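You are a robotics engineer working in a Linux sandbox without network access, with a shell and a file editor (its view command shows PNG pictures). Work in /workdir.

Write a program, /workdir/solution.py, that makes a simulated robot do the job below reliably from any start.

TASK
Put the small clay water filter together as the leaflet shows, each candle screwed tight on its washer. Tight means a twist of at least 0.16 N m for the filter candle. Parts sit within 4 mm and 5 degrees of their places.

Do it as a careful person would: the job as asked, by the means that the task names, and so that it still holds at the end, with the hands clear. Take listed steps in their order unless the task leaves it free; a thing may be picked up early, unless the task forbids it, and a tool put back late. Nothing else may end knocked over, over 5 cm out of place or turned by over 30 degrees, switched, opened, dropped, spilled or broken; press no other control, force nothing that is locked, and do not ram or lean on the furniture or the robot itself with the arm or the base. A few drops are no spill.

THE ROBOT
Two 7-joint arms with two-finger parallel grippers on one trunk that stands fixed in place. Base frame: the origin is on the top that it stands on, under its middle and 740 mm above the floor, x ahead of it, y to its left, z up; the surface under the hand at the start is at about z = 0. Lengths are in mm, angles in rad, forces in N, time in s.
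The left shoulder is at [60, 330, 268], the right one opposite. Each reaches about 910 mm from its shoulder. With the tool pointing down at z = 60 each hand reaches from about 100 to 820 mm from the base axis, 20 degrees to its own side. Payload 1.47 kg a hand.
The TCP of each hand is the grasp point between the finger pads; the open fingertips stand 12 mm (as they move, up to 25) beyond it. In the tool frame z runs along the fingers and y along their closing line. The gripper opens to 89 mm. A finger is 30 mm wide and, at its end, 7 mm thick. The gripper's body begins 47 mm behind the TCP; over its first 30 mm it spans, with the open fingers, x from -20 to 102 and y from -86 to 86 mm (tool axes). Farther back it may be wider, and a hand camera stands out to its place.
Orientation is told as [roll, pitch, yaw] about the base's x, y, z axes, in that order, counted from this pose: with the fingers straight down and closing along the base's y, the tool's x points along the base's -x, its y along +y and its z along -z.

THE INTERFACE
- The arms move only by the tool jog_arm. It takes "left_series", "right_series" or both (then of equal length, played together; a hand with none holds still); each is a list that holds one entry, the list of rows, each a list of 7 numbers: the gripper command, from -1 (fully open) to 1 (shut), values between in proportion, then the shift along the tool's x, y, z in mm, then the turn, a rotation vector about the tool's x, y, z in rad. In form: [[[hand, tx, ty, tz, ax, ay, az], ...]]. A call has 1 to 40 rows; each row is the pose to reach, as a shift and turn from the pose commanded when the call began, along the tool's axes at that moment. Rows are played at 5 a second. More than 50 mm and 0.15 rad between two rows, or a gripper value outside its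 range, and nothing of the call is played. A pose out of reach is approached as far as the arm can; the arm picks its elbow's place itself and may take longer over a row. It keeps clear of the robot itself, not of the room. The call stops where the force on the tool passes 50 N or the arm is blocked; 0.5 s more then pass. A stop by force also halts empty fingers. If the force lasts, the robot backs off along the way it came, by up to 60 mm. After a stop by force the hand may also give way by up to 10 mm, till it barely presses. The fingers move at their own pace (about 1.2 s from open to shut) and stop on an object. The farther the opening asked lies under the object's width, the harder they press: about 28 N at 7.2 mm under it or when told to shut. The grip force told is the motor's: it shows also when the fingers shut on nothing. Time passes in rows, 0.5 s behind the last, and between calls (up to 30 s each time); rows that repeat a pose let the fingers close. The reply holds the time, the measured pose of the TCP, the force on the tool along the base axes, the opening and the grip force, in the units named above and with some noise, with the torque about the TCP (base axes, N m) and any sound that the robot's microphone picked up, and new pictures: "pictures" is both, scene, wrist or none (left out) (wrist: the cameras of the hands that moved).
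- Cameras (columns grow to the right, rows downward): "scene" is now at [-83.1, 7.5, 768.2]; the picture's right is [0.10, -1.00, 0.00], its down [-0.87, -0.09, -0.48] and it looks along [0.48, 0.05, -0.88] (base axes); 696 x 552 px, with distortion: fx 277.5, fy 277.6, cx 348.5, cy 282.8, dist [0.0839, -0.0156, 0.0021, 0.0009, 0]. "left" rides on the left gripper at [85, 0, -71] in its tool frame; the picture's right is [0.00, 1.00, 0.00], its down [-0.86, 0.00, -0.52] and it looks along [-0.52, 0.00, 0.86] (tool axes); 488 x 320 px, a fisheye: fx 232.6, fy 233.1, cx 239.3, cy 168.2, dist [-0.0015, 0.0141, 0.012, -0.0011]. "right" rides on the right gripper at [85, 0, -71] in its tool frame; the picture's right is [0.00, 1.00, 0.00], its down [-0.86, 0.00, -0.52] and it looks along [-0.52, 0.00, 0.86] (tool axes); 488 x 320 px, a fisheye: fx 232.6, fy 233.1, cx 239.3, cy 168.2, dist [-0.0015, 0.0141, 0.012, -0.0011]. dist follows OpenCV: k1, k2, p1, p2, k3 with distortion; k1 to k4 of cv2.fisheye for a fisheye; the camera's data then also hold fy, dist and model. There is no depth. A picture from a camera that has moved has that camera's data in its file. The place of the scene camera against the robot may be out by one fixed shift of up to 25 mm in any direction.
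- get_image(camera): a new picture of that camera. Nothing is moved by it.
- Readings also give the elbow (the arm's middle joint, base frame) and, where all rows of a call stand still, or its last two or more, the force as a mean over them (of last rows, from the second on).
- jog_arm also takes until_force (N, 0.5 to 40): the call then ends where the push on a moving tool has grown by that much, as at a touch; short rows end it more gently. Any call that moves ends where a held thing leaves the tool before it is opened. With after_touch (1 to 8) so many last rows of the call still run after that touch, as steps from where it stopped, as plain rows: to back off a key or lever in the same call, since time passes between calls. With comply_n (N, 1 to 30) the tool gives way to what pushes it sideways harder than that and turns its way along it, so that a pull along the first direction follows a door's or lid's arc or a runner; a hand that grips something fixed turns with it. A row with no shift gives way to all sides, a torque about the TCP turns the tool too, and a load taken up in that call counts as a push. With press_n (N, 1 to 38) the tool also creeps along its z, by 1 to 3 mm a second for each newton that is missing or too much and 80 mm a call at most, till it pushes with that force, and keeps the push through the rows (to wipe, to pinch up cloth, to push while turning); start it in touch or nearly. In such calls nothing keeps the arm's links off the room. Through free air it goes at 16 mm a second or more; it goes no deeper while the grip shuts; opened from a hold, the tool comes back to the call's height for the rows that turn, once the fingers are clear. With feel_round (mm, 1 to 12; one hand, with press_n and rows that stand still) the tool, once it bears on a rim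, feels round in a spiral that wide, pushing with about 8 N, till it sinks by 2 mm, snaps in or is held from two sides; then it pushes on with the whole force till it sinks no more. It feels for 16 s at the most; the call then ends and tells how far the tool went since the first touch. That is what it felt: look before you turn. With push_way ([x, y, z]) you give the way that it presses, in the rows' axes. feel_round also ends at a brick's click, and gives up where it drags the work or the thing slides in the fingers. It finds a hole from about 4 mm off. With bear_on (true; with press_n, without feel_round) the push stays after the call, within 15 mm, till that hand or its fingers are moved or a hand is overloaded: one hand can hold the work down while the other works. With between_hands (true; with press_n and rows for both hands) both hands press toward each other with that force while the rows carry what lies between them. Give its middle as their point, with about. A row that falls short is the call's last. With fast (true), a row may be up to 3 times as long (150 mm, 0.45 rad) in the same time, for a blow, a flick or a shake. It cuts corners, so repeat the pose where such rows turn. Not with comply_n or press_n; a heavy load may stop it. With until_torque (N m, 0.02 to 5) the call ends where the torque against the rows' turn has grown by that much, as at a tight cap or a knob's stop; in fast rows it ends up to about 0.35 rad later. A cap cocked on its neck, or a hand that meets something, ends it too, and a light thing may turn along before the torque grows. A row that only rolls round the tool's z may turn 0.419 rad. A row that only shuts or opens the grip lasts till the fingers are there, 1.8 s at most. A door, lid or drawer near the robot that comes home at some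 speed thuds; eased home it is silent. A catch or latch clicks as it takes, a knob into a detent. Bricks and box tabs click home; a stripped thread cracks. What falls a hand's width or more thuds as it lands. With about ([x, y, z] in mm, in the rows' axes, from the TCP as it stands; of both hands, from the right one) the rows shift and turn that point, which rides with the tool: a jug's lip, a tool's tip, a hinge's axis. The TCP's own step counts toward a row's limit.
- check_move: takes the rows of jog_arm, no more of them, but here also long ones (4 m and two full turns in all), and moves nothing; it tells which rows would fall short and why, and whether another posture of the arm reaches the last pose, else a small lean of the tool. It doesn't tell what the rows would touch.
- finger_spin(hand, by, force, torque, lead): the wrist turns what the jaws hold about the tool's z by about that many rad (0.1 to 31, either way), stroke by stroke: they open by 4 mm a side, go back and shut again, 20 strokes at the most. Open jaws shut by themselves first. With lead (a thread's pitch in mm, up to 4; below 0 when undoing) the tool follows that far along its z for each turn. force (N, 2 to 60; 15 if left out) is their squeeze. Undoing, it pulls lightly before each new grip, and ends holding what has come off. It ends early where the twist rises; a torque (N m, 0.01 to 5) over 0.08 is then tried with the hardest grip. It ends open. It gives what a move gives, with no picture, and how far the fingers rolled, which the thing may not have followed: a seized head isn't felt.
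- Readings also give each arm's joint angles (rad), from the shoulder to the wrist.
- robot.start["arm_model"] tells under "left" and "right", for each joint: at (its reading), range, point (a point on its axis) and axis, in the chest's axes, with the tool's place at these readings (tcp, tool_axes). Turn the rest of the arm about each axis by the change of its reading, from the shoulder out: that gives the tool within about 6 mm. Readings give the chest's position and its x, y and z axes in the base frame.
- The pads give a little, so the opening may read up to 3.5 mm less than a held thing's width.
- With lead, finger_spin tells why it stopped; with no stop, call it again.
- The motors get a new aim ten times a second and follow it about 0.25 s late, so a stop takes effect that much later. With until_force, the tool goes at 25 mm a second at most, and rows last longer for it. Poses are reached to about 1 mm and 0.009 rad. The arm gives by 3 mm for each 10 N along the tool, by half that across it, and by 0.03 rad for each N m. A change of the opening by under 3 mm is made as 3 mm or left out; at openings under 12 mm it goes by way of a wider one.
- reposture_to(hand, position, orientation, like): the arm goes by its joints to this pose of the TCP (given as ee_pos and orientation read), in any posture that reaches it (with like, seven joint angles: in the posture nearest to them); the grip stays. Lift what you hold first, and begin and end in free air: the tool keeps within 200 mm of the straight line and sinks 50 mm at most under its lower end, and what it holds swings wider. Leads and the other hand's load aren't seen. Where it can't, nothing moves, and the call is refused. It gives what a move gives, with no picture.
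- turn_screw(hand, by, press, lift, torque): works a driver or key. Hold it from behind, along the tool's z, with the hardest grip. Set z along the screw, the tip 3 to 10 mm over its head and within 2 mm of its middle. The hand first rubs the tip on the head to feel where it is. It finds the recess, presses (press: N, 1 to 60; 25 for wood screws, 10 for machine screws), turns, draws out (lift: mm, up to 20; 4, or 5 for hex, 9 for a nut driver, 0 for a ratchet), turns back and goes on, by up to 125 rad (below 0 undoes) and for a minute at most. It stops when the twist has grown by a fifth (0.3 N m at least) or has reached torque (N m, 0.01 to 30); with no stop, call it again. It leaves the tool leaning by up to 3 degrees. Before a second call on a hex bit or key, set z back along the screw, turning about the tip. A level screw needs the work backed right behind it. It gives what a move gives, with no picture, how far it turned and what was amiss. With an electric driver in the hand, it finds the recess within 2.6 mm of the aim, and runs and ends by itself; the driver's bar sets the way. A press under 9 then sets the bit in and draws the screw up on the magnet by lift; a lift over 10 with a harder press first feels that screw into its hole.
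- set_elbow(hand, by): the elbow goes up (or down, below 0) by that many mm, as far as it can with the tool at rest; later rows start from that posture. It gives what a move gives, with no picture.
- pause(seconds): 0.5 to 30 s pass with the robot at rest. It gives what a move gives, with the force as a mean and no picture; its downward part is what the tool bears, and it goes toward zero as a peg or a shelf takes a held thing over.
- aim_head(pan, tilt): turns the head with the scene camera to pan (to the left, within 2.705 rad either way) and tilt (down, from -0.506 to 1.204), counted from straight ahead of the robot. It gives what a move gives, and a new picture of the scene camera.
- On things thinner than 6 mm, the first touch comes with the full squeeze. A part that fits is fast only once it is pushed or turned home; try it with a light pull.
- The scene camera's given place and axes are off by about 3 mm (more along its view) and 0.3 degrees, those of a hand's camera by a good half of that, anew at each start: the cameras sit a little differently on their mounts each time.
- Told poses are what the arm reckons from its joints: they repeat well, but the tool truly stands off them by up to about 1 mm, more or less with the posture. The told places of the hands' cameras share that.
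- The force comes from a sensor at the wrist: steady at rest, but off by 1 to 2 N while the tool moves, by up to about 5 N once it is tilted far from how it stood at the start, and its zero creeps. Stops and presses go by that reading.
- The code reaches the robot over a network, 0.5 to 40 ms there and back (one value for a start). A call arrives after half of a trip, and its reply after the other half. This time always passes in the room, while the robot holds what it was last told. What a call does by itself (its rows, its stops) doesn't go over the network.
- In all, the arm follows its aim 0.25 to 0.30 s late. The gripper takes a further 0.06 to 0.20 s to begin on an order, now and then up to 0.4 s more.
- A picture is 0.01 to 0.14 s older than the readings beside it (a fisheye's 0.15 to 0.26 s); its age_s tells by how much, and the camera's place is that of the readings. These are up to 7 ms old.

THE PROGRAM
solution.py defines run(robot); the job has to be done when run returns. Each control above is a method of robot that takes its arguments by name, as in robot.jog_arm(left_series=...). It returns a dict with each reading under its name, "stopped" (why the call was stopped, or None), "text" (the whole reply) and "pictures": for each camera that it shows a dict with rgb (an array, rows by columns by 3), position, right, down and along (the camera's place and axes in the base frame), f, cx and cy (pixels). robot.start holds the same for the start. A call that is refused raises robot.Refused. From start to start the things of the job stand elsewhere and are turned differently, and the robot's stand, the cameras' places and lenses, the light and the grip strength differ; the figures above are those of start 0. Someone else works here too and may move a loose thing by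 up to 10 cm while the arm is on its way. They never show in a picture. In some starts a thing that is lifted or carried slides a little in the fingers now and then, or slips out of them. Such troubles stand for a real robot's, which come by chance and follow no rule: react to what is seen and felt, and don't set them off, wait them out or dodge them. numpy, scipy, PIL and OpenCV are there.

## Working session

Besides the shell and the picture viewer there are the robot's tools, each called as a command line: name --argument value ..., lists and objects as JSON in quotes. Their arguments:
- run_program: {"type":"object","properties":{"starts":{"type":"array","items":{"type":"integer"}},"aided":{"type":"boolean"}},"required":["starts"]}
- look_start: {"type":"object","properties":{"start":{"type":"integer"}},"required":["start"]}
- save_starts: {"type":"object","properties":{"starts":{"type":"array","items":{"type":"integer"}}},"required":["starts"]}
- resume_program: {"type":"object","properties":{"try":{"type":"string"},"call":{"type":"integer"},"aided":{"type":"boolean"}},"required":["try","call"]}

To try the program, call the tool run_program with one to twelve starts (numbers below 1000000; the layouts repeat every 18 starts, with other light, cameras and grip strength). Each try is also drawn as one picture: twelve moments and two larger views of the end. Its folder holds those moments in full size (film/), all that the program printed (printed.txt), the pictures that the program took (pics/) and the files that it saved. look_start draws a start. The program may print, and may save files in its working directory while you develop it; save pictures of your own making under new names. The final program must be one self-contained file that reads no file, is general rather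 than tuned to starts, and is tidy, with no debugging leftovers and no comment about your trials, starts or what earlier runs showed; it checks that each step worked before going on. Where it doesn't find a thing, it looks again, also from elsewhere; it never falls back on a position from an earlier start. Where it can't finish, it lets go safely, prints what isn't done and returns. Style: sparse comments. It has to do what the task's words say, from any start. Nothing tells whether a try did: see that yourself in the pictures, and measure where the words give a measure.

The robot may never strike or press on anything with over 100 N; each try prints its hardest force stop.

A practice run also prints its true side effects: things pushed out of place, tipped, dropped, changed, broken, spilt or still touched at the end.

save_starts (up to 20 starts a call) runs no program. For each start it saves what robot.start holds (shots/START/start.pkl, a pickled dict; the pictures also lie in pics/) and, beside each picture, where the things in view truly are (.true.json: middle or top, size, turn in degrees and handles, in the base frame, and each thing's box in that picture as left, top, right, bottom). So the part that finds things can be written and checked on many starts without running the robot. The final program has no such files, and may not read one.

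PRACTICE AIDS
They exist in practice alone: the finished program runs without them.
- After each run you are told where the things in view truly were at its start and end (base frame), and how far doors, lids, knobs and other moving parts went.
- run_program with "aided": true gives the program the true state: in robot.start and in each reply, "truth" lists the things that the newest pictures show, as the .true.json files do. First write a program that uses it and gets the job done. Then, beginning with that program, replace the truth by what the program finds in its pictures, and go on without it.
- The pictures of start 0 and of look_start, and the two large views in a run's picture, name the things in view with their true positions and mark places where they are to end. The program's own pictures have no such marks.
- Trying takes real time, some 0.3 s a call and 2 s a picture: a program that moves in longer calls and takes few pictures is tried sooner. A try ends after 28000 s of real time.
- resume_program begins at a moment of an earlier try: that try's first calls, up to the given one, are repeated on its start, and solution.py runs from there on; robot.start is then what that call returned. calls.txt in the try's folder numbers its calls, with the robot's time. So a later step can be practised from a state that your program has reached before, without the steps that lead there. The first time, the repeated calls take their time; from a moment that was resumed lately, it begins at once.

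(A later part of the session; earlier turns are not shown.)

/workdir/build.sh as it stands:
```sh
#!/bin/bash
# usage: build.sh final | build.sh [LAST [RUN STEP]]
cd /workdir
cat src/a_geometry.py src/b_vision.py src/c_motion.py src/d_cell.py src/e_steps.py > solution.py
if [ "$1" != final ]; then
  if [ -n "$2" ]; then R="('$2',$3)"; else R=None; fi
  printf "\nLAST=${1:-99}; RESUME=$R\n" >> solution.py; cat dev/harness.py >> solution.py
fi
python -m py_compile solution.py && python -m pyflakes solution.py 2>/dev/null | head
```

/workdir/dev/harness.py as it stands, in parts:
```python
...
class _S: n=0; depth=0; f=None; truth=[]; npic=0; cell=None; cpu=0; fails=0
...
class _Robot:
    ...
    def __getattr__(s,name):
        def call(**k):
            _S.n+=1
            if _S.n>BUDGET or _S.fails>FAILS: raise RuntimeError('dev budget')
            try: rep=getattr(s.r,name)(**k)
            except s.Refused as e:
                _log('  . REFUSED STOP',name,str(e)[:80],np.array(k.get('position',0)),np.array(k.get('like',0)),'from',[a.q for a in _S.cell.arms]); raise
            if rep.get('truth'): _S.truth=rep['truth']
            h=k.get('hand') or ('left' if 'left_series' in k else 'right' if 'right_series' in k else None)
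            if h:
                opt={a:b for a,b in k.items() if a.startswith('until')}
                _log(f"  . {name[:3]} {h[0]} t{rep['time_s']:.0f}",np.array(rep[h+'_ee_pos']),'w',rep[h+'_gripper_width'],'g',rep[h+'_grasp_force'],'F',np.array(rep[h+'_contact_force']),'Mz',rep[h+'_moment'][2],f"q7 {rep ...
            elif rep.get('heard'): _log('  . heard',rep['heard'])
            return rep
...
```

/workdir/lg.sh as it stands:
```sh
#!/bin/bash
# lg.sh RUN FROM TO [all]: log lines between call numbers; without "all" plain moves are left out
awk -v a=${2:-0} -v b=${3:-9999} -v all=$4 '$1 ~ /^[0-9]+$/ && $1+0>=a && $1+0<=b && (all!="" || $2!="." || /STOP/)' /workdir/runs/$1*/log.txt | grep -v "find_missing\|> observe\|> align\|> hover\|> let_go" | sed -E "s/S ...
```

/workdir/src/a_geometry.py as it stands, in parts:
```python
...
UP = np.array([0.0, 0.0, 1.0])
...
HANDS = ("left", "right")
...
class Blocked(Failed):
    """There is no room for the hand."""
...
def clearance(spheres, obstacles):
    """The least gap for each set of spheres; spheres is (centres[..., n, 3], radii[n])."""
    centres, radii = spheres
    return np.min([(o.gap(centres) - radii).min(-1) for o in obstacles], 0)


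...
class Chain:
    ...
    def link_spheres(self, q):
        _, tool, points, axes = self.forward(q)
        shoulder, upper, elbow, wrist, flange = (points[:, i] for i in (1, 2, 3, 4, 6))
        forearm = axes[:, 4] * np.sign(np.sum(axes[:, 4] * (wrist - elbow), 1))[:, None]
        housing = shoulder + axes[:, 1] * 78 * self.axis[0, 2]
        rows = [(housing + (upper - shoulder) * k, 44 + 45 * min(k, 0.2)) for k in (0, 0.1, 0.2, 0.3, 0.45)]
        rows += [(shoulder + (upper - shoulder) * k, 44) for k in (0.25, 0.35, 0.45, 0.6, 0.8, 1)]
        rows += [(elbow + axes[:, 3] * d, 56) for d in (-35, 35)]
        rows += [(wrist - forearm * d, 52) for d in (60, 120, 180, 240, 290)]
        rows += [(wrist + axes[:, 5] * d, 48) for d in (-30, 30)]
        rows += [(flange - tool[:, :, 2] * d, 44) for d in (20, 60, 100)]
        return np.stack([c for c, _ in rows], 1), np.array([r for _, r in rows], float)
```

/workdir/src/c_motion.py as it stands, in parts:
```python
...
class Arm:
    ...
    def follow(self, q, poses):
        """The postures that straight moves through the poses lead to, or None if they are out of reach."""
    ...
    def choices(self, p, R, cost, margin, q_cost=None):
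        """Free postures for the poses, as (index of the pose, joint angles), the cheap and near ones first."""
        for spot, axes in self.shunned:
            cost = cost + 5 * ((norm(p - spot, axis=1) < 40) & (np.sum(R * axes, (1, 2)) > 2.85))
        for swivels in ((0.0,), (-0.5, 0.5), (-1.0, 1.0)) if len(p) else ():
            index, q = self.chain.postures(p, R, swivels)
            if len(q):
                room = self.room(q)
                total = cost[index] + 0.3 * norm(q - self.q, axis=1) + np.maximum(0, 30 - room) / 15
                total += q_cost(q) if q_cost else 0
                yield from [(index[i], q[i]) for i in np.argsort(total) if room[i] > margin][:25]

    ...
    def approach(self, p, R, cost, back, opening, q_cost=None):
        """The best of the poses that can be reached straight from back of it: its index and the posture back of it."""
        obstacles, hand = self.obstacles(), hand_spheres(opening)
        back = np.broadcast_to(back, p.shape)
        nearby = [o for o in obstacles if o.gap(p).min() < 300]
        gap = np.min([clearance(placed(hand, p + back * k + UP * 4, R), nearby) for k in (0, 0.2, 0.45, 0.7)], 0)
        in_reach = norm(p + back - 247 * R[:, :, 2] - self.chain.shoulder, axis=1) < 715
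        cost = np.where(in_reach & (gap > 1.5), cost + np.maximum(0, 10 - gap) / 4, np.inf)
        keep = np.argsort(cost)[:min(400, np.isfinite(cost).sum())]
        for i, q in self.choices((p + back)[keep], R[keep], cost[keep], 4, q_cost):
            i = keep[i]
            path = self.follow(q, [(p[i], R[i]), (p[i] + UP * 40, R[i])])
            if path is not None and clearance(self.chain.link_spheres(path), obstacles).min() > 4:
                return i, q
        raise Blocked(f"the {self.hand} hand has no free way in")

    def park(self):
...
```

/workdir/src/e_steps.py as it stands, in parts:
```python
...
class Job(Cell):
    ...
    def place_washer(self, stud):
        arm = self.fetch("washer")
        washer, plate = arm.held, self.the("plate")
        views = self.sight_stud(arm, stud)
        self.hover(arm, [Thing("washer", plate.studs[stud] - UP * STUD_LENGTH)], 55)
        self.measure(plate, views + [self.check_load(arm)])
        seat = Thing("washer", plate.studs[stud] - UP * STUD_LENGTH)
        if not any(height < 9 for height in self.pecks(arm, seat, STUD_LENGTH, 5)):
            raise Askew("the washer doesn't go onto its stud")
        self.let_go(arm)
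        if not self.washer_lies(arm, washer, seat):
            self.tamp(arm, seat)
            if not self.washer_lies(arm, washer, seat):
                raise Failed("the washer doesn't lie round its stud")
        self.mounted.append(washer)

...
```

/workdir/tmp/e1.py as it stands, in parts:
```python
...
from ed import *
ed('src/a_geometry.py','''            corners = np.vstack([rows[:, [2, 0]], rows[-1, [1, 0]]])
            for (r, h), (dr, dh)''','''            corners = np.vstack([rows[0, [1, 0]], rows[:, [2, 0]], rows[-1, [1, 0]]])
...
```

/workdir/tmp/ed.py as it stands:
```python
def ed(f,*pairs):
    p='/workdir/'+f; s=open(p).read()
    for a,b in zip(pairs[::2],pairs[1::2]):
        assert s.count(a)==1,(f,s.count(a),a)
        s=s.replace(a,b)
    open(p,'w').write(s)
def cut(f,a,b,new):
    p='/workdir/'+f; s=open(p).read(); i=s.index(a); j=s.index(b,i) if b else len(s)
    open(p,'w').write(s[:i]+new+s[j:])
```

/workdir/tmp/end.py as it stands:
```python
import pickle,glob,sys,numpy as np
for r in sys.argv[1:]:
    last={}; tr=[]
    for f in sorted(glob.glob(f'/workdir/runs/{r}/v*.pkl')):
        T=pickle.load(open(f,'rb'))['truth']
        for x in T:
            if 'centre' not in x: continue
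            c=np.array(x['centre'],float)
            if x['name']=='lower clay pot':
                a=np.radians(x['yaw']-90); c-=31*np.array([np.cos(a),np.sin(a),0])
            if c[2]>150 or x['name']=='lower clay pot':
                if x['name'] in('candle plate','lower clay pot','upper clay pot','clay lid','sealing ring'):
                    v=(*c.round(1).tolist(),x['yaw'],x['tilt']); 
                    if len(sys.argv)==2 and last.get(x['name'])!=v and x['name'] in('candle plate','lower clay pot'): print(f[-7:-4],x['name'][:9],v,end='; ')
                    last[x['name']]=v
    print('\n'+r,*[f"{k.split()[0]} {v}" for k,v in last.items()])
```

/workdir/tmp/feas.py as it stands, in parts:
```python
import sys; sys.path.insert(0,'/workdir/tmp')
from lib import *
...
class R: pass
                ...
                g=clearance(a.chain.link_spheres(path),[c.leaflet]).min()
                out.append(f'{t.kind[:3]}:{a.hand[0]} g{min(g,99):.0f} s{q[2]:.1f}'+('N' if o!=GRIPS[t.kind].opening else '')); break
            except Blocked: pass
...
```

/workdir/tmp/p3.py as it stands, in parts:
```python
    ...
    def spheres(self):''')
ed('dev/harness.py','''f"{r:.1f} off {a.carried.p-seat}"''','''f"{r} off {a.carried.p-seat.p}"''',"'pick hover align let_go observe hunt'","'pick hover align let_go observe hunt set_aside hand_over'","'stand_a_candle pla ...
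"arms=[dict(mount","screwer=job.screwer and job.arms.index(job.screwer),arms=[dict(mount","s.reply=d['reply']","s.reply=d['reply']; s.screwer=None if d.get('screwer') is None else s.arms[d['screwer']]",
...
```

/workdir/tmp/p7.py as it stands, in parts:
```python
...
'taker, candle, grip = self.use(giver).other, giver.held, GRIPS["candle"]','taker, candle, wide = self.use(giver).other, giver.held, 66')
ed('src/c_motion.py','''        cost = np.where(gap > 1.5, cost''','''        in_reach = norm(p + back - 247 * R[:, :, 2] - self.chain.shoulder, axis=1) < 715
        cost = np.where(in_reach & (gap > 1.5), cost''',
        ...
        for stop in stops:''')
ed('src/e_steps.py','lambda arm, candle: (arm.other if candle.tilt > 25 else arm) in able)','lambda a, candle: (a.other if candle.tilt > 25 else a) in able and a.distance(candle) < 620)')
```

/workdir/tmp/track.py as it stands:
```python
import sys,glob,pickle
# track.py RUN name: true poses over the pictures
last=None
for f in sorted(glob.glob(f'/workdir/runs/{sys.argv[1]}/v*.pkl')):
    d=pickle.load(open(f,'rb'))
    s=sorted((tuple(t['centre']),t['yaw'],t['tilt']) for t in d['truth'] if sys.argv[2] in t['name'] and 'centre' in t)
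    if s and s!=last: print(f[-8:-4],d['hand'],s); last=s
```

```bash
cd /workdir && for r in 034_start2 035_start2 036_start14 036_start17 037_start13 037_start2 040_start44 040_start46 040_start34; do echo $r $(python tmp/track.py $r leaflet); grep '= approach' runs/$r/log.txt | grep 'q\[-\(0\.[4-9]\|1\.\)' | sed -E 's/ +/ /g' | cut -c1-130; done
```

```text
034_start2 v000 None [((230.0, 460.0, 133.0), 90.0, 0)]
 167 = approach [614.3 569.6 92. ] z[ 0. 0. -10.] x[8.7 5. 0. ] cost 0.0 q[-0.4 0.5 0. 1.5 0. 1.1 0.1]
 171 = approach [614.1 569.9 91.7] z[ 0. 0. -10.] x[9.7 2.6 0. ] cost 0.0 q[-0.4 0.5 0. 1.5 0. 1.1 -0.1]
 179 = approach [617.1 568.9 92. ] z[ 0. 0. -10.] x[9.7 2.6 0. ] cost 0.0 q[-0.4 0.5 0. 1.5 0. 1.1 -0.1]
 183 = approach [614.1 568.3 91.7] z[ 0. 0. -10.] x[9.7 2.6 0. ] cost 0.0 q[-0.4 0.5 0. 1.5 0. 1.1 -0.1]
035_start2 v041 left [((230.0, 460.0, 133.0), 90.0, 0)] v049 right [((237.0, 471.0, 133.0), 92.0, 0)]
 167 = approach [614.3 569.6 92. ] z[ 0. 0. -10.] x[8.7 5. 0. ] cost 0.0 q[-0.4 0.5 0. 1.5 0. 1.1 0.1]
 171 = approach [613.9 569.8 91.8] z[ 0. 0. -10.] x[9.7 2.6 0. ] cost 0.0 q[-0.4 0.5 0. 1.5 0. 1.1 -0.1]
 179 = approach [616.1 569.1 92. ] z[ 0. 0. -10.] x[9.7 2.6 0. ] cost 0.0 q[-0.4 0.5 0. 1.5 0. 1.1 -0.1]
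 183 = approach [613.5 570.1 91.7] z[ 0. 0. -10.] x[9.7 2.6 0. ] cost 0.0 q[-0.4 0.5 0. 1.5 0. 1.1 -0.1]
 326 = approach [647.5 638.8 40.5] z[ 0. 0. -10.] x[2.7 9.6 0. ] cost 0.0 q[-0.5 0.8 0. 1.2 -0. 1.1 0.8]
 331 = approach [647.1 638.4 40.3] z[ 0.3 1.1 -9.9] x[2.8 9.6 1.1] cost 0.4 q[-0.5 0.7 0. 1.4 -0.1 1. 0.9]
036_start14 v000 None [((223.0, 445.0, 133.0), 89.0, 0)] v062 right [((223.0, 445.0, 133.0), 90.0, 0)]
 520 = approach [513.3 493.6 122. ] z[ 0.8 -1.4 -9.9] x[ 8.7 5. -0. ] cost 0.0 q[-0.4 0.1 0. 2.1 0.2 1. -0. ]
 524 = approach [541.5 522.2 121.9] z[ 1.4 -0.8 -9.9] x[ 5. 8.7 -0. ] cost 0.0 q[-0.4 0.1 0. 2. 0.2 0.9 0.5]
036_start17 v000 None [((221.0, 441.0, 133.0), 91.0, 0)]
 56 = approach [572.3 622.2 51.7] z[ 3.5 -2.4 -9.1] x[7.3 6.8 1. ] cost 4.7 q[-0.7 0.4 0. 1.9 0.6 0.8 -0.4]
 60 = approach [571.8 621.2 51.7] z[ 3.5 -2.4 -9.1] x[7.2 6.8 1. ] cost 4.7 q[-0.7 0.4 0. 1.9 0.6 0.8 -0.4]
 322 = approach [650. 552.8 45.5] z[ 0. -0. -10.] x[ 7. -7.2 0. ] cost 0.5 q[-0.4 0.6 0. 1.4 0. 1.1 -1.2]
 326 = approach [649. 550.8 45.3] z[ 0. -0. -10.] x[ 6.9 -7.2 0. ] cost 0.5 q[-0.4 0.6 0. 1.5 0. 1. -1.2]
 554 = approach [455.2 434.4 122. ] z[ 0.4 -1.5 -9.9] x[ 9.7 2.6 -0. ] cost 0.0 q[-0.4 -0.2 0. 2.3 0.2 1. -0.2]
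 558 = approach [473.4 441.5 122.3] z[ 0.8 -1.4 -9.9] x[ 8.7 5. -0. ] cost 0.0 q[-0.4 -0.1 0. 2.3 0.2 1. 0.1]
037_start13 v000 None [((224.0, 455.0, 133.0), 89.0, 0)]
 54 = approach [609.4 609.7 45.4] z[ 0.2 1.1 -9.9] x[-8. -5.9 -0.8] cost 0.9 q[-0.4 0.5 0. 1.6 -0.1 0.9 -2.9]
 58 = approach [609.2 610.2 45.6] z[ 0. 0. -10.] x[8. 6. 0.] cost 0.5 q[-0.5 0.6 0. 1.5 -0. 1. 0.2]
 324 = approach [527.1 622.3 42.3] z[ 0. 0. -10.] x[1.2 9.9 0. ] cost 0.0 q[-0.6 0.4 0. 1.9 -0. 0.9 0.9]
 328 = approach [526.9 622.1 42.2] z[ 0. 0. -10.] x[1.2 9.9 0. ] cost 0.0 q[-0.6 0.4 0. 1.9 -0. 0.9 0.9]
037_start2 v000 None [((230.0, 460.0, 133.0), 90.0, 0)] v048 right [((231.0, 462.0, 133.0), 90.0, 0)]
 175 = approach [614.5 569.9 92. ] z[ 0. 0. -10.] x[8.7 5. 0. ] cost 0.0 q[-0.4 0.5 0. 1.5 0. 1.1 0.1]
 179 = approach [614.3 569.7 91.7] z[ 0. 0. -10.] x[9.7 2.6 0. ] cost 0.0 q[-0.4 0.5 0. 1.5 0. 1.1 -0.1]
 309 = approach [647.1 638.6 41.4] z[ 0. 0. -10.] x[2.7 9.6 0. ] cost 0.0 q[-0.5 0.8 0. 1.2 -0. 1.1 0.8]
 314 = approach [647. 638.2 41.1] z[ 0.3 1.1 -9.9] x[2.7 9.6 1.1] cost 0.4 q[-0.5 0.7 0. 1.4 -0.1 1. 0.9]
 434 = approach [504.8 501.4 122. ] z[ 0.4 -1.5 -9.9] x[ 9.7 2.6 -0. ] cost 0.0 q[-0.5 0.1 0. 2. 0.2 1.1 -0.3]
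 438 = approach [523.6 509.6 122.2] z[ 0.8 -1.4 -9.9] x[ 8.7 5. -0. ] cost 0.0 q[-0.5 0.1 0. 2. 0.2 1. -0. ]
040_start44 v000 None [((230.0, 460.0, 133.0), 90.0, 0)] v057 right [((232.0, 460.0, 133.0), 90.0, 0)]
 234 = approach [583.7 547.3 45.5] z[-1.1 0.1 -9.9] x[ 6.4 -7.6 -0.8] cost 0.9 q[-0.4 0.5 0. 1.6 -0.1 1.1 -1.2]
 324 = approach [591. 732.5 33.5] z[ 0. 0. -10.] x[-6.5 -7.6 -0. ] cost 0.0 q[-0.6 0.8 0. 1.2 -0. 1.1 -2.9]
 329 = approach [589.3 733.7 33.6] z[ 0. 0. -10.] x[6.5 7.6 0. ] cost 0.5 q[-0.7 0.8 0. 1.2 -0. 1.1 0.2]
 444 = approach [395.8 442.8 122. ] z[-0.8 -1.4 -9.9] x[-8.7 5. 0. ] cost 0.0 q[-0.4 -0.2 0. 2.3 0.1 1.1 2.2]
 449 = approach [379.8 454.3 122.3] z[-1.1 -1.1 -9.9] x[-7.1 7.1 0. ] cost 0.0 q[-0.4 -0.2 0. 2.4 0.1 1.2 1.9]
040_start46 v000 None [((222.0, 481.0, 133.0), 91.0, 0)]
 329 = approach [554.8 666.8 34.6] z[ 0. -0. -10.] x[ 1.7 -9.9 0. ] cost 0.0 q[-0.6 0.6 0. 1.6 0. 1. -2. ]
 333 = approach [554.8 666.6 34.8] z[ 0. -0. -10.] x[-1.7 9.8 -0. ] cost 0.5 q[-0.6 0.5 0. 1.6 0. 1. 1.1]
 484 = approach [379.7 454.4 122. ] z[-1.1 -1.1 -9.9] x[-7.1 7.1 0. ] cost 0.0 q[-0.4 -0.2 0. 2.4 0.1 1.2 1.9]
 488 = approach [380. 453.7 122.1] z[-1.1 -1.1 -9.9] x[-7.1 7.1 0. ] cost 0.0 q[-0.4 -0.2 0. 2.4 0.1 1.2 1.9]
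040_start34 v000 None [((230.0, 460.0, 133.0), 90.0, 0)]
 267 = approach [581.9 562.7 45.5] z[ 0. -0. -10.] x[ 8.4 -5.5 0. ] cost 0.5 q[-0.4 0.4 0. 1.8 0. 0.9 -1. ]
 272 = approach [581.1 562. 45.5] z[ 0. -0. -10.] x[ 8.4 -5.5 0. ] cost 0.5 q[-0.4 0.4 0. 1.8 0. 0.9 -1. ]
 356 = approach [636.4 651.2 33.5] z[ -0. 0. -10.] x[ 6.1 -7.9 -0. ] cost 0.5 q[-0.5 0.8 0. 1.3 -0. 1.1 -1.4]
 361 = approach [637.1 651.9 33.5] z[ 0. -0. -10.] x[-6. 8. -0.] cost 0.0 q[-0.5 0.8 0. 1.3 0. 1.1 1.7]
 486 = approach [490.5 453.4 122. ] z[ 1.1 -1.1 -9.9] x[-7.1 -7.1 -0. ] cost 0.0 q[-0.4 -0.1 0. 2.3 0.2 0.9 -2.8]
 491 = approach [490.4 454.6 122.2] z[ 1.1 -1.1 -9.9] x[-7.1 -7.1 -0. ] cost 0.0 q[-0.4 -0.1 0. 2.3 0.2 0.9 -2.8]
```

```bash
cd /workdir && python - <<'E'
import sys; sys.path.insert(0,'/workdir/tmp')
from ed import ed
ed('src/a_geometry.py','44 + 45 * min(k, 0.2)) for k','46) for k')
ed('src/c_motion.py','''        for i, q in self.choices((p + back)[keep], R[keep], cost[keep], 4, q_cost):
            i = keep[i]
            path = self.follow(q, [(p[i], R[i]), (p[i] + UP * 40, R[i])])
            if path is not None and clearance(self.chain.link_spheres(path), obstacles).min() > 4:
                return i, q
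        raise Blocked(f"the {self.hand} hand has no free way in")
''','''        roomiest = 0.0, None
        for i, q in self.choices((p + back)[keep], R[keep], cost[keep], 4, q_cost):
            i = keep[i]
            path = self.follow(q, [(p[i], R[i]), (p[i] + UP * 40, R[i])])
            room = -1 if path is None else clearance(self.chain.link_spheres(path), obstacles).min()
            if room > roomiest[0] + 1:
                roomiest = room, (i, q)
            if room > 17:
                break
        if not roomiest[1]:
            raise Blocked(f"the {self.hand} hand has no free way in")
        return roomiest[1]
''','''np.maximum(0, 30 - room) / 15
''','''np.maximum(0, 30 - room) ** 2 / 120
''')
ed('src/e_steps.py','if not any(height < 9 for height','if not any(height < 11 for height')
ed('dev/harness.py','''f"q7 {rep[h+'_joint angles'][6]:.2f}",''','''f"q7 {rep[h+'_joint angles'][6]:.2f}",*([f"LEAF {g:.0f} q{np.array(rep[h+'_joint angles'])*10}"] if _S.cell.leaflet and (g:=clearance(_S.cell.arms[HANDS.index(h)].chain.link_spheres(np.array(rep[h+'_joint angles'])),[_S.cell.leaflet])[0])<20 else []),''')
E
sed -i "s/s{q\[2\]:.1f}'/s{q[2]:.1f} t{degrees_between(Rm[:,2],-UP):.0f}'/" tmp/feas.py; time python tmp/feas.py
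```

```text
0 upp:l g99 s0.0 t9 lid:l g99 s0.0 t0 can:l g76 s0.0 t0 can:l g66 s0.0 t6 can:l g99 s0.0 t0
1 upp:l g99 s0.0 t9 lid:l g99 s0.0 t0 can:l g20 s0.0 t25 can:l g99 s0.0 t13 can:l g58 s0.0 t0
2 upp:l g30 s0.0 t9 lid:l g55 s0.0 t0 can:l g17 s0.0 t6 can:l g24 s0.0 t0 can:l g22 s-0.5 t6
4 upp:l g99 s0.0 t9 lid:l g99 s0.0 t0 can:l g35 s0.0 t6 can:l g99 s0.0 t19 can:BLOCKED
5 upp:l g99 s0.0 t9 lid:l g99 s0.0 t0 can:l g26 s0.0 t25 can:l g83 s0.0 t0 can:l g87 s0.0 t0
6 upp:l g63 s0.0 t11 lid:l g99 s0.0 t0 can:l g84 s0.0 t0 can:l g45 s0.0 t0 can:l g99 s0.0 t0
7 upp:l g97 s0.0 t9 lid:l g99 s0.0 t0 can:l g51 s0.0 t0 can:l g99 s0.0 t0 can:l g24 s0.0 t19
8 upp:l g34 s0.0 t9 lid:l g52 s0.0 t0 can:l g25 s0.0 t6 can:l g25 s0.0 t19 can:l g20 s-0.5 t19
9 upp:l g99 s0.0 t9 lid:l g99 s0.0 t0 can:l g69 s0.0 t0 can:l g31 s0.0 t19 can:l g89 s0.0 t0
10 upp:l g33 s0.0 t9 lid:l g52 s0.0 t0 can:l g19 s0.0 t0 can:l g48 s0.0 t13 can:l g23 s-0.5 t0
11 upp:l g99 s0.0 t9 lid:l g99 s0.0 t0 can:l g33 s0.0 t6 can:l g70 s0.0 t13 can:l g36 s0.0 t19
12 upp:l g99 s0.0 t9 lid:l g99 s0.0 t0 can:l g84 s0.0 t0 can:l g55 s0.0 t13 can:l g99 s0.0 t0
13 upp:l g32 s0.0 t9 lid:l g50 s0.0 t0 can:l g27 s-0.5 t0 can:l g36 s-0.5 t0 can:l g62 s0.0 t0
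14 upp:l g24 s0.0 t9 lid:l g47 s0.0 t0 can:l g8 s-0.5 t25 can:l g22 s0.0 t0 can:l g48 s0.0 t0
15 upp:l g99 s0.0 t9 lid:l g99 s0.0 t0 can:l g48 s0.0 t13 can:l g79 s0.0 t25 can:l g99 s0.0 t6
16 upp:l g35 s0.0 t9 lid:l g53 s0.0 t0 can:l g14 s-0.5 t0 can:l g23 s0.0 t0 can:l g48 s0.0 t13
17 upp:l g33 s0.0 t9 lid:l g51 s0.0 t0 can:l g30 s-0.5 t0 can:l g17 s0.0 t0 can:l g61 s0.0 t0
real	0m27.977s
user	0m26.626s
sys	0m1.512s
```

```bash
cd /workdir && ./build.sh
```

```text
(no output)
```

run_program --starts '[104,110,116,122,124,125,121,118,105,111,112,114]' --aided true

```text
start 104: the program ran to its end; ended at 985 s after 586 calls; force stops 0; side effects: none; picture: runs/041_start104/film.png
truly, at the start (base frame, mm): candle plate middle [435.0, -170.0, 27.0], turned 90.0 degrees; rubber washer middle [620.0, -242.0, 21.0], turned 90.0 degrees; rubber washer middle [620.0, -186.0, 21.0], turned 90.0 degrees; rubber washer middle [620.0, -130.0, 21.0], turned 90.0 degrees; sealing ring middle [575.0, -15.0, 23.0], turned 90.0 degrees; upper clay pot middle [474.0, 562.0, 71.0], turned 160.0 degrees; clay lid middle [575.0, 355.0, 35.0], turned 90.0 degrees; filter candle middle [641.0, 742.0, 22.0], turned -74.0 degrees; filter candle middle [660.0, 478.0, 34.0], turned 179.0 degrees; filter candle middle [425.0, 383.0, 34.0], turned 144.0 degrees; lower clay pot middle [486.0, 170.0, 85.0], turned 90.0 degrees; filter board middle [505.0, 170.0, 10.0], turned 90.0 degrees; filter leaflet middle [223.0, 445.0, 133.0], turned 89.0 degrees
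truly, at the end (base frame, mm): candle plate middle [457.0, 168.0, 164.0], turned 88.0 degrees; upper clay pot middle [458.0, 167.0, 225.0], turned 86.0 degrees; clay lid middle [456.0, 168.0, 299.0], turned 90.0 degrees; filter leaflet middle [223.0, 445.0, 133.0], turned 89.0 degrees
the upper pot doesn't go home; trying again
The filter is put together.

start 110: the program ran to its end; ended at 895 s after 510 calls; force stops 0; side effects: none; picture: runs/041_start110/film.png
truly, at the start (base frame, mm): candle plate middle [435.0, -170.0, 27.0], turned 90.0 degrees; rubber washer middle [620.0, -242.0, 21.0], turned 90.0 degrees; rubber washer middle [620.0, -186.0, 21.0], turned 90.0 degrees; rubber washer middle [620.0, -130.0, 21.0], turned 90.0 degrees; sealing ring middle [575.0, -15.0, 23.0], turned 90.0 degrees; upper clay pot middle [485.0, 578.0, 71.0], turned -95.0 degrees; clay lid middle [575.0, 355.0, 35.0], turned 90.0 degrees; filter candle middle [615.0, 570.0, 58.0], turned 90.0 degrees; filter candle middle [653.0, 654.0, 27.0], turned 166.0 degrees; filter candle middle [273.0, 212.0, 23.0], turned 160.0 degrees; lower clay pot middle [486.0, 170.0, 85.0], turned 90.0 degrees; filter leaflet middle [230.0, 460.0, 133.0], turned 90.0 degrees; filter board middle [505.0, 170.0, 10.0], turned 90.0 degrees
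truly, at the end (base frame, mm): candle plate middle [454.0, 170.0, 164.0], turned 91.0 degrees; upper clay pot middle [455.0, 170.0, 225.0], turned 55.0 degrees; clay lid middle [455.0, 170.0, 299.0], turned 60.0 degrees; filter leaflet middle [230.0, 460.0, 133.0], turned 90.0 degrees
The filter is put together.

start 116: the program ran to its end; ended at 1066 s after 633 calls; force stops 0; side effects: none; picture: runs/041_start116/film.png
truly, at the start (base frame, mm): candle plate middle [435.0, -170.0, 27.0], turned 90.0 degrees; rubber washer middle [620.0, -242.0, 21.0], turned 90.0 degrees; rubber washer middle [620.0, -186.0, 21.0], turned 90.0 degrees; rubber washer middle [620.0, -130.0, 21.0], turned 90.0 degrees; sealing ring middle [575.0, -15.0, 23.0], turned 90.0 degrees; upper clay pot middle [435.0, 510.0, 71.0], turned 90.0 degrees; clay lid middle [575.0, 355.0, 35.0], turned 90.0 degrees; filter candle middle [595.0, 536.0, 34.0], turned 41.0 degrees; filter candle middle [580.0, 721.0, 22.0], turned -40.0 degrees; filter candle middle [307.0, 167.0, 22.0], turned -11.0 degrees; lower clay pot middle [486.0, 170.0, 85.0], turned 90.0 degrees; filter leaflet middle [230.0, 460.0, 133.0], turned 90.0 degrees; filter board middle [505.0, 170.0, 10.0], turned 90.0 degrees
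truly, at the end (base frame, mm): candle plate middle [454.0, 170.0, 164.0], turned 89.0 degrees; sealing ring middle [453.0, 169.0, 164.0], turned -31.0 degrees; upper clay pot middle [454.0, 170.0, 225.0], turned 0.0 degrees; clay lid middle [594.0, 344.0, 35.0], turned 93.0 degrees; filter candle middle [475.0, 206.0, 210.0], turned 144.0 degrees; filter candle middle [412.0, 170.0, 210.0], turned -119.0 degrees; filter candle middle [474.0, 133.0, 210.0], turned 117.0 degrees; lower clay pot middle [485.0, 170.0, 85.0], turned 90.0 degrees; filter board middle [505.0, 170.0, 10.0], turned 90.0 degrees; filter leaflet middle [230.0, 460.0, 133.0], turned 90.0 degrees
the grasp missed the candle; trying again
can't make out how the plate sits; trying again
can't make out how the plate sits; trying again
can't make out how the plate sits; trying again
can't make out how the plate sits; trying again
can't make out how the plate sits; trying again
can't make out how the plate sits; trying again
the lid slipped out of the hand; trying again
^^^^
RuntimeError: dev budget

start 122: the program ran to its end; ended at 1076 s after 645 calls; force stops 0; side effects: none; picture: runs/041_start122/film.png
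truly, at the start (base frame, mm): candle plate middle [435.0, -170.0, 27.0], turned 90.0 degrees; rubber washer middle [620.0, -242.0, 21.0], turned 90.0 degrees; rubber washer middle [620.0, -186.0, 21.0], turned 90.0 degrees; rubber washer middle [620.0, -130.0, 21.0], turned 90.0 degrees; sealing ring middle [575.0, -15.0, 23.0], turned 90.0 degrees; upper clay pot middle [474.0, 562.0, 71.0], turned 160.0 degrees; clay lid middle [575.0, 355.0, 35.0], turned 90.0 degrees; filter candle middle [641.0, 742.0, 22.0], turned -74.0 degrees; filter candle middle [660.0, 478.0, 34.0], turned 179.0 degrees; filter candle middle [425.0, 383.0, 34.0], turned 144.0 degrees; lower clay pot middle [486.0, 170.0, 85.0], turned 90.0 degrees; filter leaflet middle [223.0, 445.0, 133.0], turned 89.0 degrees; filter board middle [505.0, 170.0, 10.0], turned 90.0 degrees
truly, at the end (base frame, mm): candle plate middle [459.0, 176.0, 164.0], turned -150.0 degrees; upper clay pot middle [459.0, 177.0, 225.0], turned 40.0 degrees; clay lid middle [459.0, 176.0, 299.0], turned 102.0 degrees; filter leaflet middle [224.0, 445.0, 133.0], turned 89.0 degrees
the plate slipped out of the hand; trying again
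the candle isn't where it was; trying again
the candle slipped out of the hand; trying again
The filter is put together.

start 124: the program ran to its end; ended at 938 s after 557 calls; force stops 0; side effects: none; picture: runs/041_start124/film.png
truly, at the start (base frame, mm): candle plate middle [385.0, -161.0, 27.0], turned -7.0 degrees; rubber washer middle [620.0, -242.0, 21.0], turned 90.0 degrees; rubber washer middle [620.0, -186.0, 21.0], turned 90.0 degrees; rubber washer middle [620.0, -130.0, 21.0], turned 90.0 degrees; sealing ring middle [575.0, -15.0, 23.0], turned 90.0 degrees; upper clay pot middle [435.0, 510.0, 71.0], turned 90.0 degrees; clay lid middle [575.0, 355.0, 35.0], turned 90.0 degrees; filter candle middle [628.0, 665.0, 22.0], turned -143.0 degrees; filter candle middle [569.0, 572.0, 34.0], turned -124.0 degrees; filter candle middle [423.0, 328.0, 34.0], turned -1.0 degrees; lower clay pot middle [486.0, 170.0, 85.0], turned 90.0 degrees; filter leaflet middle [230.0, 460.0, 133.0], turned 90.0 degrees; filter board middle [505.0, 170.0, 10.0], turned 90.0 degrees
truly, at the end (base frame, mm): candle plate middle [454.0, 170.0, 164.0], turned -30.0 degrees; upper clay pot middle [456.0, 170.0, 225.0], turned 135.0 degrees; clay lid middle [454.0, 172.0, 299.0], turned 90.0 degrees; filter leaflet middle [231.0, 460.0, 133.0], turned 90.0 degrees
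the grasp missed the candle; trying again
The filter is put together.

start 125: the program ran to its end; ended at 1067 s after 608 calls; force stops 0; side effects: none; picture: runs/041_start125/film.png
truly, at the start (base frame, mm): candle plate middle [435.0, -170.0, 27.0], turned 90.0 degrees; rubber washer middle [620.0, -242.0, 21.0], turned 90.0 degrees; rubber washer middle [620.0, -186.0, 21.0], turned 90.0 degrees; rubber washer middle [620.0, -130.0, 21.0], turned 90.0 degrees; sealing ring middle [575.0, -15.0, 23.0], turned 90.0 degrees; upper clay pot middle [435.0, 510.0, 71.0], turned 90.0 degrees; clay lid middle [575.0, 355.0, 35.0], turned 90.0 degrees; filter candle middle [640.0, 565.0, 34.0], turned -136.0 degrees; filter candle middle [567.0, 608.0, 34.0], turned -49.0 degrees; filter candle middle [411.0, 314.0, 34.0], turned -31.0 degrees; lower clay pot middle [486.0, 170.0, 85.0], turned 90.0 degrees; filter leaflet middle [221.0, 441.0, 133.0], turned 91.0 degrees; filter board middle [505.0, 170.0, 10.0], turned 90.0 degrees
truly, at the end (base frame, mm): candle plate middle [455.0, 171.0, 164.0], turned 90.0 degrees; upper clay pot middle [455.0, 171.0, 225.0], turned 0.0 degrees; clay lid middle [456.0, 171.0, 299.0], turned 105.0 degrees; filter leaflet middle [221.0, 441.0, 133.0], turned 91.0 degrees
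the candle slipped out of the hand; trying again
The filter is put together.

start 121: the program ran to its end; ended at 920 s after 540 calls; force stops 0; side effects: none; picture: runs/041_start121/film.png
truly, at the start (base frame, mm): candle plate middle [435.0, -170.0, 27.0], turned 90.0 degrees; rubber washer middle [620.0, -242.0, 21.0], turned 90.0 degrees; rubber washer middle [620.0, -186.0, 21.0], turned 90.0 degrees; rubber washer middle [620.0, -130.0, 21.0], turned 90.0 degrees; sealing ring middle [575.0, -15.0, 23.0], turned 90.0 degrees; upper clay pot middle [435.0, 510.0, 71.0], turned 90.0 degrees; clay lid middle [575.0, 355.0, 35.0], turned 90.0 degrees; filter candle middle [596.0, 601.0, 34.0], turned -53.0 degrees; filter candle middle [529.0, 637.0, 28.0], turned 176.0 degrees; filter candle middle [411.0, 304.0, 34.0], turned 14.0 degrees; filter leaflet middle [224.0, 455.0, 133.0], turned 89.0 degrees; lower clay pot middle [486.0, 170.0, 85.0], turned 90.0 degrees; filter board middle [505.0, 170.0, 10.0], turned 90.0 degrees
truly, at the end (base frame, mm): candle plate middle [454.0, 169.0, 164.0], turned 90.0 degrees; upper clay pot middle [455.0, 169.0, 225.0], turned 1.0 degrees; clay lid middle [456.0, 169.0, 299.0], turned 105.0 degrees; filter leaflet middle [224.0, 455.0, 133.0], turned 89.0 degrees
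The filter is put together.

start 118: the program ran to its end; ended at 960 s after 560 calls; force stops 0; side effects: none; picture: runs/041_start118/film.png
truly, at the start (base frame, mm): candle plate middle [375.0, -174.0, 27.0], turned 70.0 degrees; rubber washer middle [620.0, -242.0, 21.0], turned 90.0 degrees; rubber washer middle [620.0, -186.0, 21.0], turned 90.0 degrees; rubber washer middle [620.0, -130.0, 21.0], turned 90.0 degrees; sealing ring middle [575.0, -15.0, 23.0], turned 90.0 degrees; upper clay pot middle [435.0, 510.0, 71.0], turned 90.0 degrees; clay lid middle [575.0, 355.0, 35.0], turned 90.0 degrees; filter candle middle [648.0, 518.0, 34.0], turned -129.0 degrees; filter candle middle [557.0, 650.0, 27.0], turned 9.0 degrees; filter candle middle [432.0, 329.0, 34.0], turned 23.0 degrees; lower clay pot middle [486.0, 170.0, 85.0], turned 90.0 degrees; filter leaflet middle [222.0, 481.0, 133.0], turned 91.0 degrees; filter board middle [505.0, 170.0, 10.0], turned 90.0 degrees
truly, at the end (base frame, mm): candle plate middle [455.0, 169.0, 164.0], turned 91.0 degrees; upper clay pot middle [455.0, 169.0, 225.0], turned 0.0 degrees; clay lid middle [455.0, 170.0, 299.0], turned 105.0 degrees; filter leaflet middle [222.0, 481.0, 133.0], turned 91.0 degrees
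the candle met something on its way down; trying again
the candle met something on its way down; trying again
the candle met something on its way down; trying again
the candle met something on its way down; trying again
The filter is put together.

start 105: the program ran to its end; ended at 902 s after 529 calls; force stops 0; side effects: none; picture: runs/041_start105/film.png
truly, at the start (base frame, mm): candle plate middle [117.0, -145.0, 27.0], turned 45.0 degrees; rubber washer middle [197.0, -327.0, 21.0], turned 45.0 degrees; rubber washer middle [236.0, -287.0, 21.0], turned 45.0 degrees; rubber washer middle [276.0, -247.0, 21.0], turned 45.0 degrees; sealing ring middle [325.0, -134.0, 23.0], turned 45.0 degrees; upper clay pot middle [598.0, 336.0, 71.0], turned 45.0 degrees; clay lid middle [587.0, 127.0, 35.0], turned 45.0 degrees; filter candle middle [803.0, 256.0, 34.0], turned -169.0 degrees; filter candle middle [703.0, 258.0, 34.0], turned 132.0 degrees; filter candle middle [429.0, 217.0, 34.0], turned 131.0 degrees; lower clay pot middle [393.0, 59.0, 85.0], turned 45.0 degrees; filter board middle [407.0, 46.0, 10.0], turned 45.0 degrees; filter leaflet middle [428.0, 466.0, 133.0], turned 45.0 degrees
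truly, at the end (base frame, mm): candle plate middle [372.0, 82.0, 164.0], turned -75.0 degrees; upper clay pot middle [372.0, 82.0, 225.0], turned 44.0 degrees; clay lid middle [372.0, 80.0, 299.0], turned -45.0 degrees; filter leaflet middle [428.0, 466.0, 133.0], turned 45.0 degrees
The filter is put together.

start 111: the program ran to its end; ended at 912 s after 524 calls; force stops 0; side effects: none; picture: runs/041_start111/film.png
truly, at the start (base frame, mm): candle plate middle [117.0, -145.0, 27.0], turned 45.0 degrees; rubber washer middle [197.0, -327.0, 21.0], turned 45.0 degrees; rubber washer middle [236.0, -287.0, 21.0], turned 45.0 degrees; rubber washer middle [276.0, -247.0, 21.0], turned 45.0 degrees; sealing ring middle [325.0, -134.0, 23.0], turned 45.0 degrees; upper clay pot middle [598.0, 336.0, 71.0], turned 45.0 degrees; clay lid middle [587.0, 127.0, 35.0], turned 45.0 degrees; filter candle middle [748.0, 309.0, 34.0], turned -122.0 degrees; filter candle middle [707.0, 207.0, 34.0], turned 69.0 degrees; filter candle middle [480.0, 203.0, 34.0], turned -36.0 degrees; filter leaflet middle [414.0, 448.0, 133.0], turned 44.0 degrees; yellow t-shirt middle [324.0, 660.0, 32.0], its own corners (two of the hem, then the upper outer ends) [[383.0, 607.0, 1.0], [326.0, 653.0, 1.0], [358.0, 765.0, 1.0], [308.0, 567.0, 1.0]], the middle of its top edge [280.0, 736.0, 5.0], 20% lying open
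truly, at the end (base frame, mm): candle plate middle [373.0, 82.0, 164.0], turned -75.0 degrees; upper clay pot middle [372.0, 82.0, 225.0], turned 61.0 degrees; clay lid middle [372.0, 82.0, 299.0], turned -30.0 degrees; filter leaflet middle [414.0, 448.0, 133.0], turned 44.0 degrees
The filter is put together.

start 112: the program ran to its end; ended at 922 s after 553 calls; force stops 0; side effects: none; picture: runs/041_start112/film.png
truly, at the start (base frame, mm): candle plate middle [117.0, -145.0, 27.0], turned 45.0 degrees; rubber washer middle [197.0, -327.0, 21.0], turned 45.0 degrees; rubber washer middle [236.0, -287.0, 21.0], turned 45.0 degrees; rubber washer middle [276.0, -247.0, 21.0], turned 45.0 degrees; sealing ring middle [325.0, -134.0, 23.0], turned 45.0 degrees; upper clay pot middle [660.0, 408.0, 71.0], turned -47.0 degrees; clay lid middle [587.0, 127.0, 35.0], turned 45.0 degrees; filter candle middle [797.0, 211.0, 34.0], turned 33.0 degrees; filter candle middle [765.0, 277.0, 34.0], turned 117.0 degrees; filter candle middle [457.0, 199.0, 34.0], turned -123.0 degrees; lower clay pot middle [393.0, 59.0, 85.0], turned 45.0 degrees; filter leaflet middle [417.0, 445.0, 133.0], turned 45.0 degrees; filter board middle [407.0, 46.0, 10.0], turned 45.0 degrees
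truly, at the end (base frame, mm): candle plate middle [364.0, 87.0, 164.0], turned -75.0 degrees; upper clay pot middle [364.0, 87.0, 225.0], turned -31.0 degrees; clay lid middle [365.0, 87.0, 299.0], turned -43.0 degrees; filter leaflet middle [417.0, 445.0, 133.0], turned 45.0 degrees
The filter is put together.

start 114: the program ran to its end; ended at 918 s after 537 calls; force stops 0; side effects: none; picture: runs/041_start114/film.png
truly, at the start (base frame, mm): candle plate middle [117.0, -145.0, 27.0], turned 45.0 degrees; rubber washer middle [197.0, -327.0, 21.0], turned 45.0 degrees; rubber washer middle [236.0, -287.0, 21.0], turned 45.0 degrees; rubber washer middle [276.0, -247.0, 21.0], turned 45.0 degrees; sealing ring middle [325.0, -134.0, 23.0], turned 45.0 degrees; upper clay pot middle [728.0, 390.0, 68.0], turned -132.0 degrees; clay lid middle [587.0, 127.0, 35.0], turned 45.0 degrees; filter candle middle [687.0, 220.0, 34.0], turned 144.0 degrees; filter candle middle [740.0, 171.0, 34.0], turned -47.0 degrees; filter candle middle [201.0, 61.0, 34.0], turned 173.0 degrees; lower clay pot middle [393.0, 59.0, 85.0], turned 45.0 degrees; filter board middle [407.0, 46.0, 10.0], turned 45.0 degrees
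truly, at the end (base frame, mm): candle plate middle [372.0, 82.0, 164.0], turned -74.0 degrees; upper clay pot middle [372.0, 82.0, 225.0], turned -72.0 degrees; clay lid middle [372.0, 82.0, 299.0], turned -45.0 degrees; filter leaflet middle [417.0, 445.0, 133.0], turned 45.0 degrees
The filter is put together.
```

```bash
cd /workdir; python tmp/end.py 041_start104 041_start122 041_start112 041_start124 | grep . ; python tmp/track.py 041_start112 'lower' | cut -c1-80 | head -20;  python tmp/track.py 041_start122 'lower' | cut -c1-80 | head; python tmp/track.py 041_start104 'lower' | cut -c1-80 | head
```

```text
041_start104 lower (456.0, 169.0, 85.0, 90.0, 0) candle (457.0, 168.0, 164.0, 88.0, 0) sealing (456.0, 167.0, 164.0, 61.0, 0) upper (458.0, 167.0, 225.0, 86.0, 0) clay (456.0, 168.0, 299.0, 90.0, 0)
041_start122 lower (458.2, 176.8, 85.0, 83.0, 0) candle (459.0, 176.0, 164.0, -150.0, 0) sealing (458.0, 175.0, 164.0, 61.0, 0) upper (459.0, 177.0, 225.0, 40.0, 0) clay (459.0, 176.0, 299.0, 102.0, 0)
041_start112 lower (363.3, 86.8, 85.0, 37.0, 0) candle (364.0, 87.0, 164.0, -75.0, 0) sealing (363.0, 86.0, 164.0, 16.0, 0) upper (364.0, 87.0, 225.0, -31.0, 0) clay (365.0, 87.0, 299.0, -43.0, 0)
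041_start124 lower (455.0, 170.0, 85.0, 90.0, 0) candle (454.0, 170.0, 164.0, -30.0, 0) sealing (453.0, 169.0, 164.0, 150.0, 0) upper (456.0, 170.0, 225.0, 135.0, 0) clay (454.0, 172.0, 299.0, 90.0, 0)
v002 right [((393.0, 59.0, 85.0), 45.0, 0)]
v054 left [((382.0, 62.0, 85.0), 37.0, 0)]
v002 right [((486.0, 170.0, 85.0), 90.0, 0)]
v071 right [((490.0, 173.0, 85.0), 83.0, 0)]
v081 left [((489.0, 173.0, 85.0), 83.0, 0)]
v002 left [((486.0, 170.0, 85.0), 90.0, 0)]
v061 left [((486.0, 169.0, 85.0), 90.0, 0)]
v079 left [((487.0, 169.0, 85.0), 90.0, 0)]
```

```bash
cd /workdir && W=170 ./lg.sh 041_start116 $(grep '#### step 9' runs/041_start116/log.txt | awk '{print $1}') $(grep '#### step 10' runs/041_start116/log.txt | awk '{print $1}') | grep  'measure' | head -24; grep -n ' ! ' runs/041_start118/log.txt | cut -c1-100 | head -20
```

```text
 437 = measure True q0.97 [v64,v65] <plate [453.7 168.1 164.] tilt 0.0> err[-0.3 0.1 0.] tt0 ty105.0 yaw -38.8 []
 437 = measure True q0.76 [v64,v65] <lower pot [454.3 169.6 84.3] tilt 0.0> err[0.3 -0.4 -0.7] tt0 ty90.0
 449 = measure True q0.97 [v66,v67] <plate [453.5 169.9 164.] tilt 0.0> err[0.5 -0.1 0.] tt0 ty89.0 yaw -60.1 []
 449 = measure True q0.72 [v66,v67] <lower pot [454. 169. 84.3] tilt 0.0> err[0. -1. -0.7] tt0 ty90.0
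 461 = measure True q0.96 [v68,v69] <plate [453.5 169.4 164.] tilt 0.0> err[0.5 0.4 0.] tt0 ty89.0 yaw -60.2 []
 461 = measure False q0.25 [v68,v69] <lower pot [454. 169. 84.3] tilt 0.0> err[0. -1. -0.7] tt0 ty90.0
 464 = measure True q0.94 [v70] <plate [453. 169.1 164.] tilt 0.0> err[-0. 0.1 0.] tt0 ty89.0 yaw -60.2 []
 471 = measure True q0.96 [v71,v72] <plate [453.1 169.4 164.] tilt 0.0> err[0.1 0.4 0.] tt0 ty89.0 yaw -60.2 []
 471 = measure True q0.87 [v71,v72] <lower pot [454.1 169.8 84.2] tilt 0.0> err[0.1 -0.2 -0.8] tt0 ty90.0
 483 = measure True q0.96 [v73,v74] <plate [453.2 169.7 164.] tilt 0.0> err[0.2 -0.3 0.] tt0 ty89.0 yaw -60.1 []
 483 = measure True q0.73 [v73,v74] <lower pot [454.2 168.5 84.2] tilt 0.0> err[0.2 -1.5 -0.8] tt0 ty90.0
 495 = measure True q0.96 [v75,v76] <plate [453.5 169. 164.] tilt 0.0> err[0.5 -0. 0.] tt0 ty89.0 yaw -60.3 []
 495 = measure False q0.25 [v75,v76] <lower pot [454.2 168.5 84.2] tilt 0.0> err[0.2 -1.5 -0.8] tt0 ty90.0
 498 = measure True q0.95 [v77] <plate [453.7 169. 164.] tilt 0.0> err[0.7 0. 0.] tt0 ty89.0 yaw -60.3 []
 504 = measure True q0.97 [v78,v79] <plate [453.6 169. 164.] tilt 0.0> err[0.6 -0. 0.] tt0 ty89.0 yaw -60.3 []
 504 = measure False q0.25 [v78,v79] <lower pot [454.2 168.5 84.2] tilt 0.0> err[0.2 -1.5 -0.8] tt0 ty90.0
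 507 = measure True q0.95 [v80] <plate [453.6 168.9 164.] tilt 0.0> err[0.6 -0.1 0.] tt0 ty89.0 yaw -60.3 []
 513 = measure True q0.97 [v81,v82] <plate [453.5 168.7 164.] tilt 0.0> err[0.5 -0.3 0.] tt0 ty89.0 yaw -60.3 []
 513 = measure False q0.25 [v81,v82] <lower pot [454.2 168.5 84.2] tilt 0.0> err[0.2 -1.5 -0.8] tt0 ty90.0
 516 = measure True q0.94 [v83] <plate [453.1 168.8 164.] tilt 0.0> err[0.1 -0.2 0.] tt0 ty89.0 yaw -60.3 []
 523 = measure True q0.96 [v84,v85] <plate [453.6 168.7 164.] tilt 0.0> err[0.6 -0.3 0.] tt0 ty89.0 yaw -60.3 []
 523 = measure False q0.25 [v84,v85] <lower pot [454.2 168.5 84.2] tilt 0.0> err[0.2 -1.5 -0.8] tt0 ty90.0
 526 = measure True q0.94 [v86] <plate [453.6 168.5 164.] tilt 0.0> err[0.6 -0.5 0.] tt0 ty89.0 yaw -60.3 []
 532 = measure True q0.96 [v87,v88] <plate [453.6 169. 164.] tilt 0.0> err[0.6 0. 0.] tt0 ty89.0 yaw -60.3 []
405: 353   ! align Failed the candle met something on its way down
406: 353  ! set_aside Failed the candle met something on its way down
407: 353 ! mount_candle Failed the candle met something on its way down
418: 358   ! align Failed the candle met something on its way down
419: 358  ! set_aside Failed the candle met something on its way down
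420: 358 ! mount_candle Failed the candle met something on its way down
431: 363   ! align Failed the candle met something on its way down
432: 363  ! set_aside Failed the candle met something on its way down
433: 363 ! mount_candle Failed the candle met something on its way down
444: 368   ! align Failed the candle met something on its way down
445: 368  ! set_aside Failed the candle met something on its way down
446: 368 ! mount_candle Failed the candle met something on its way down
```

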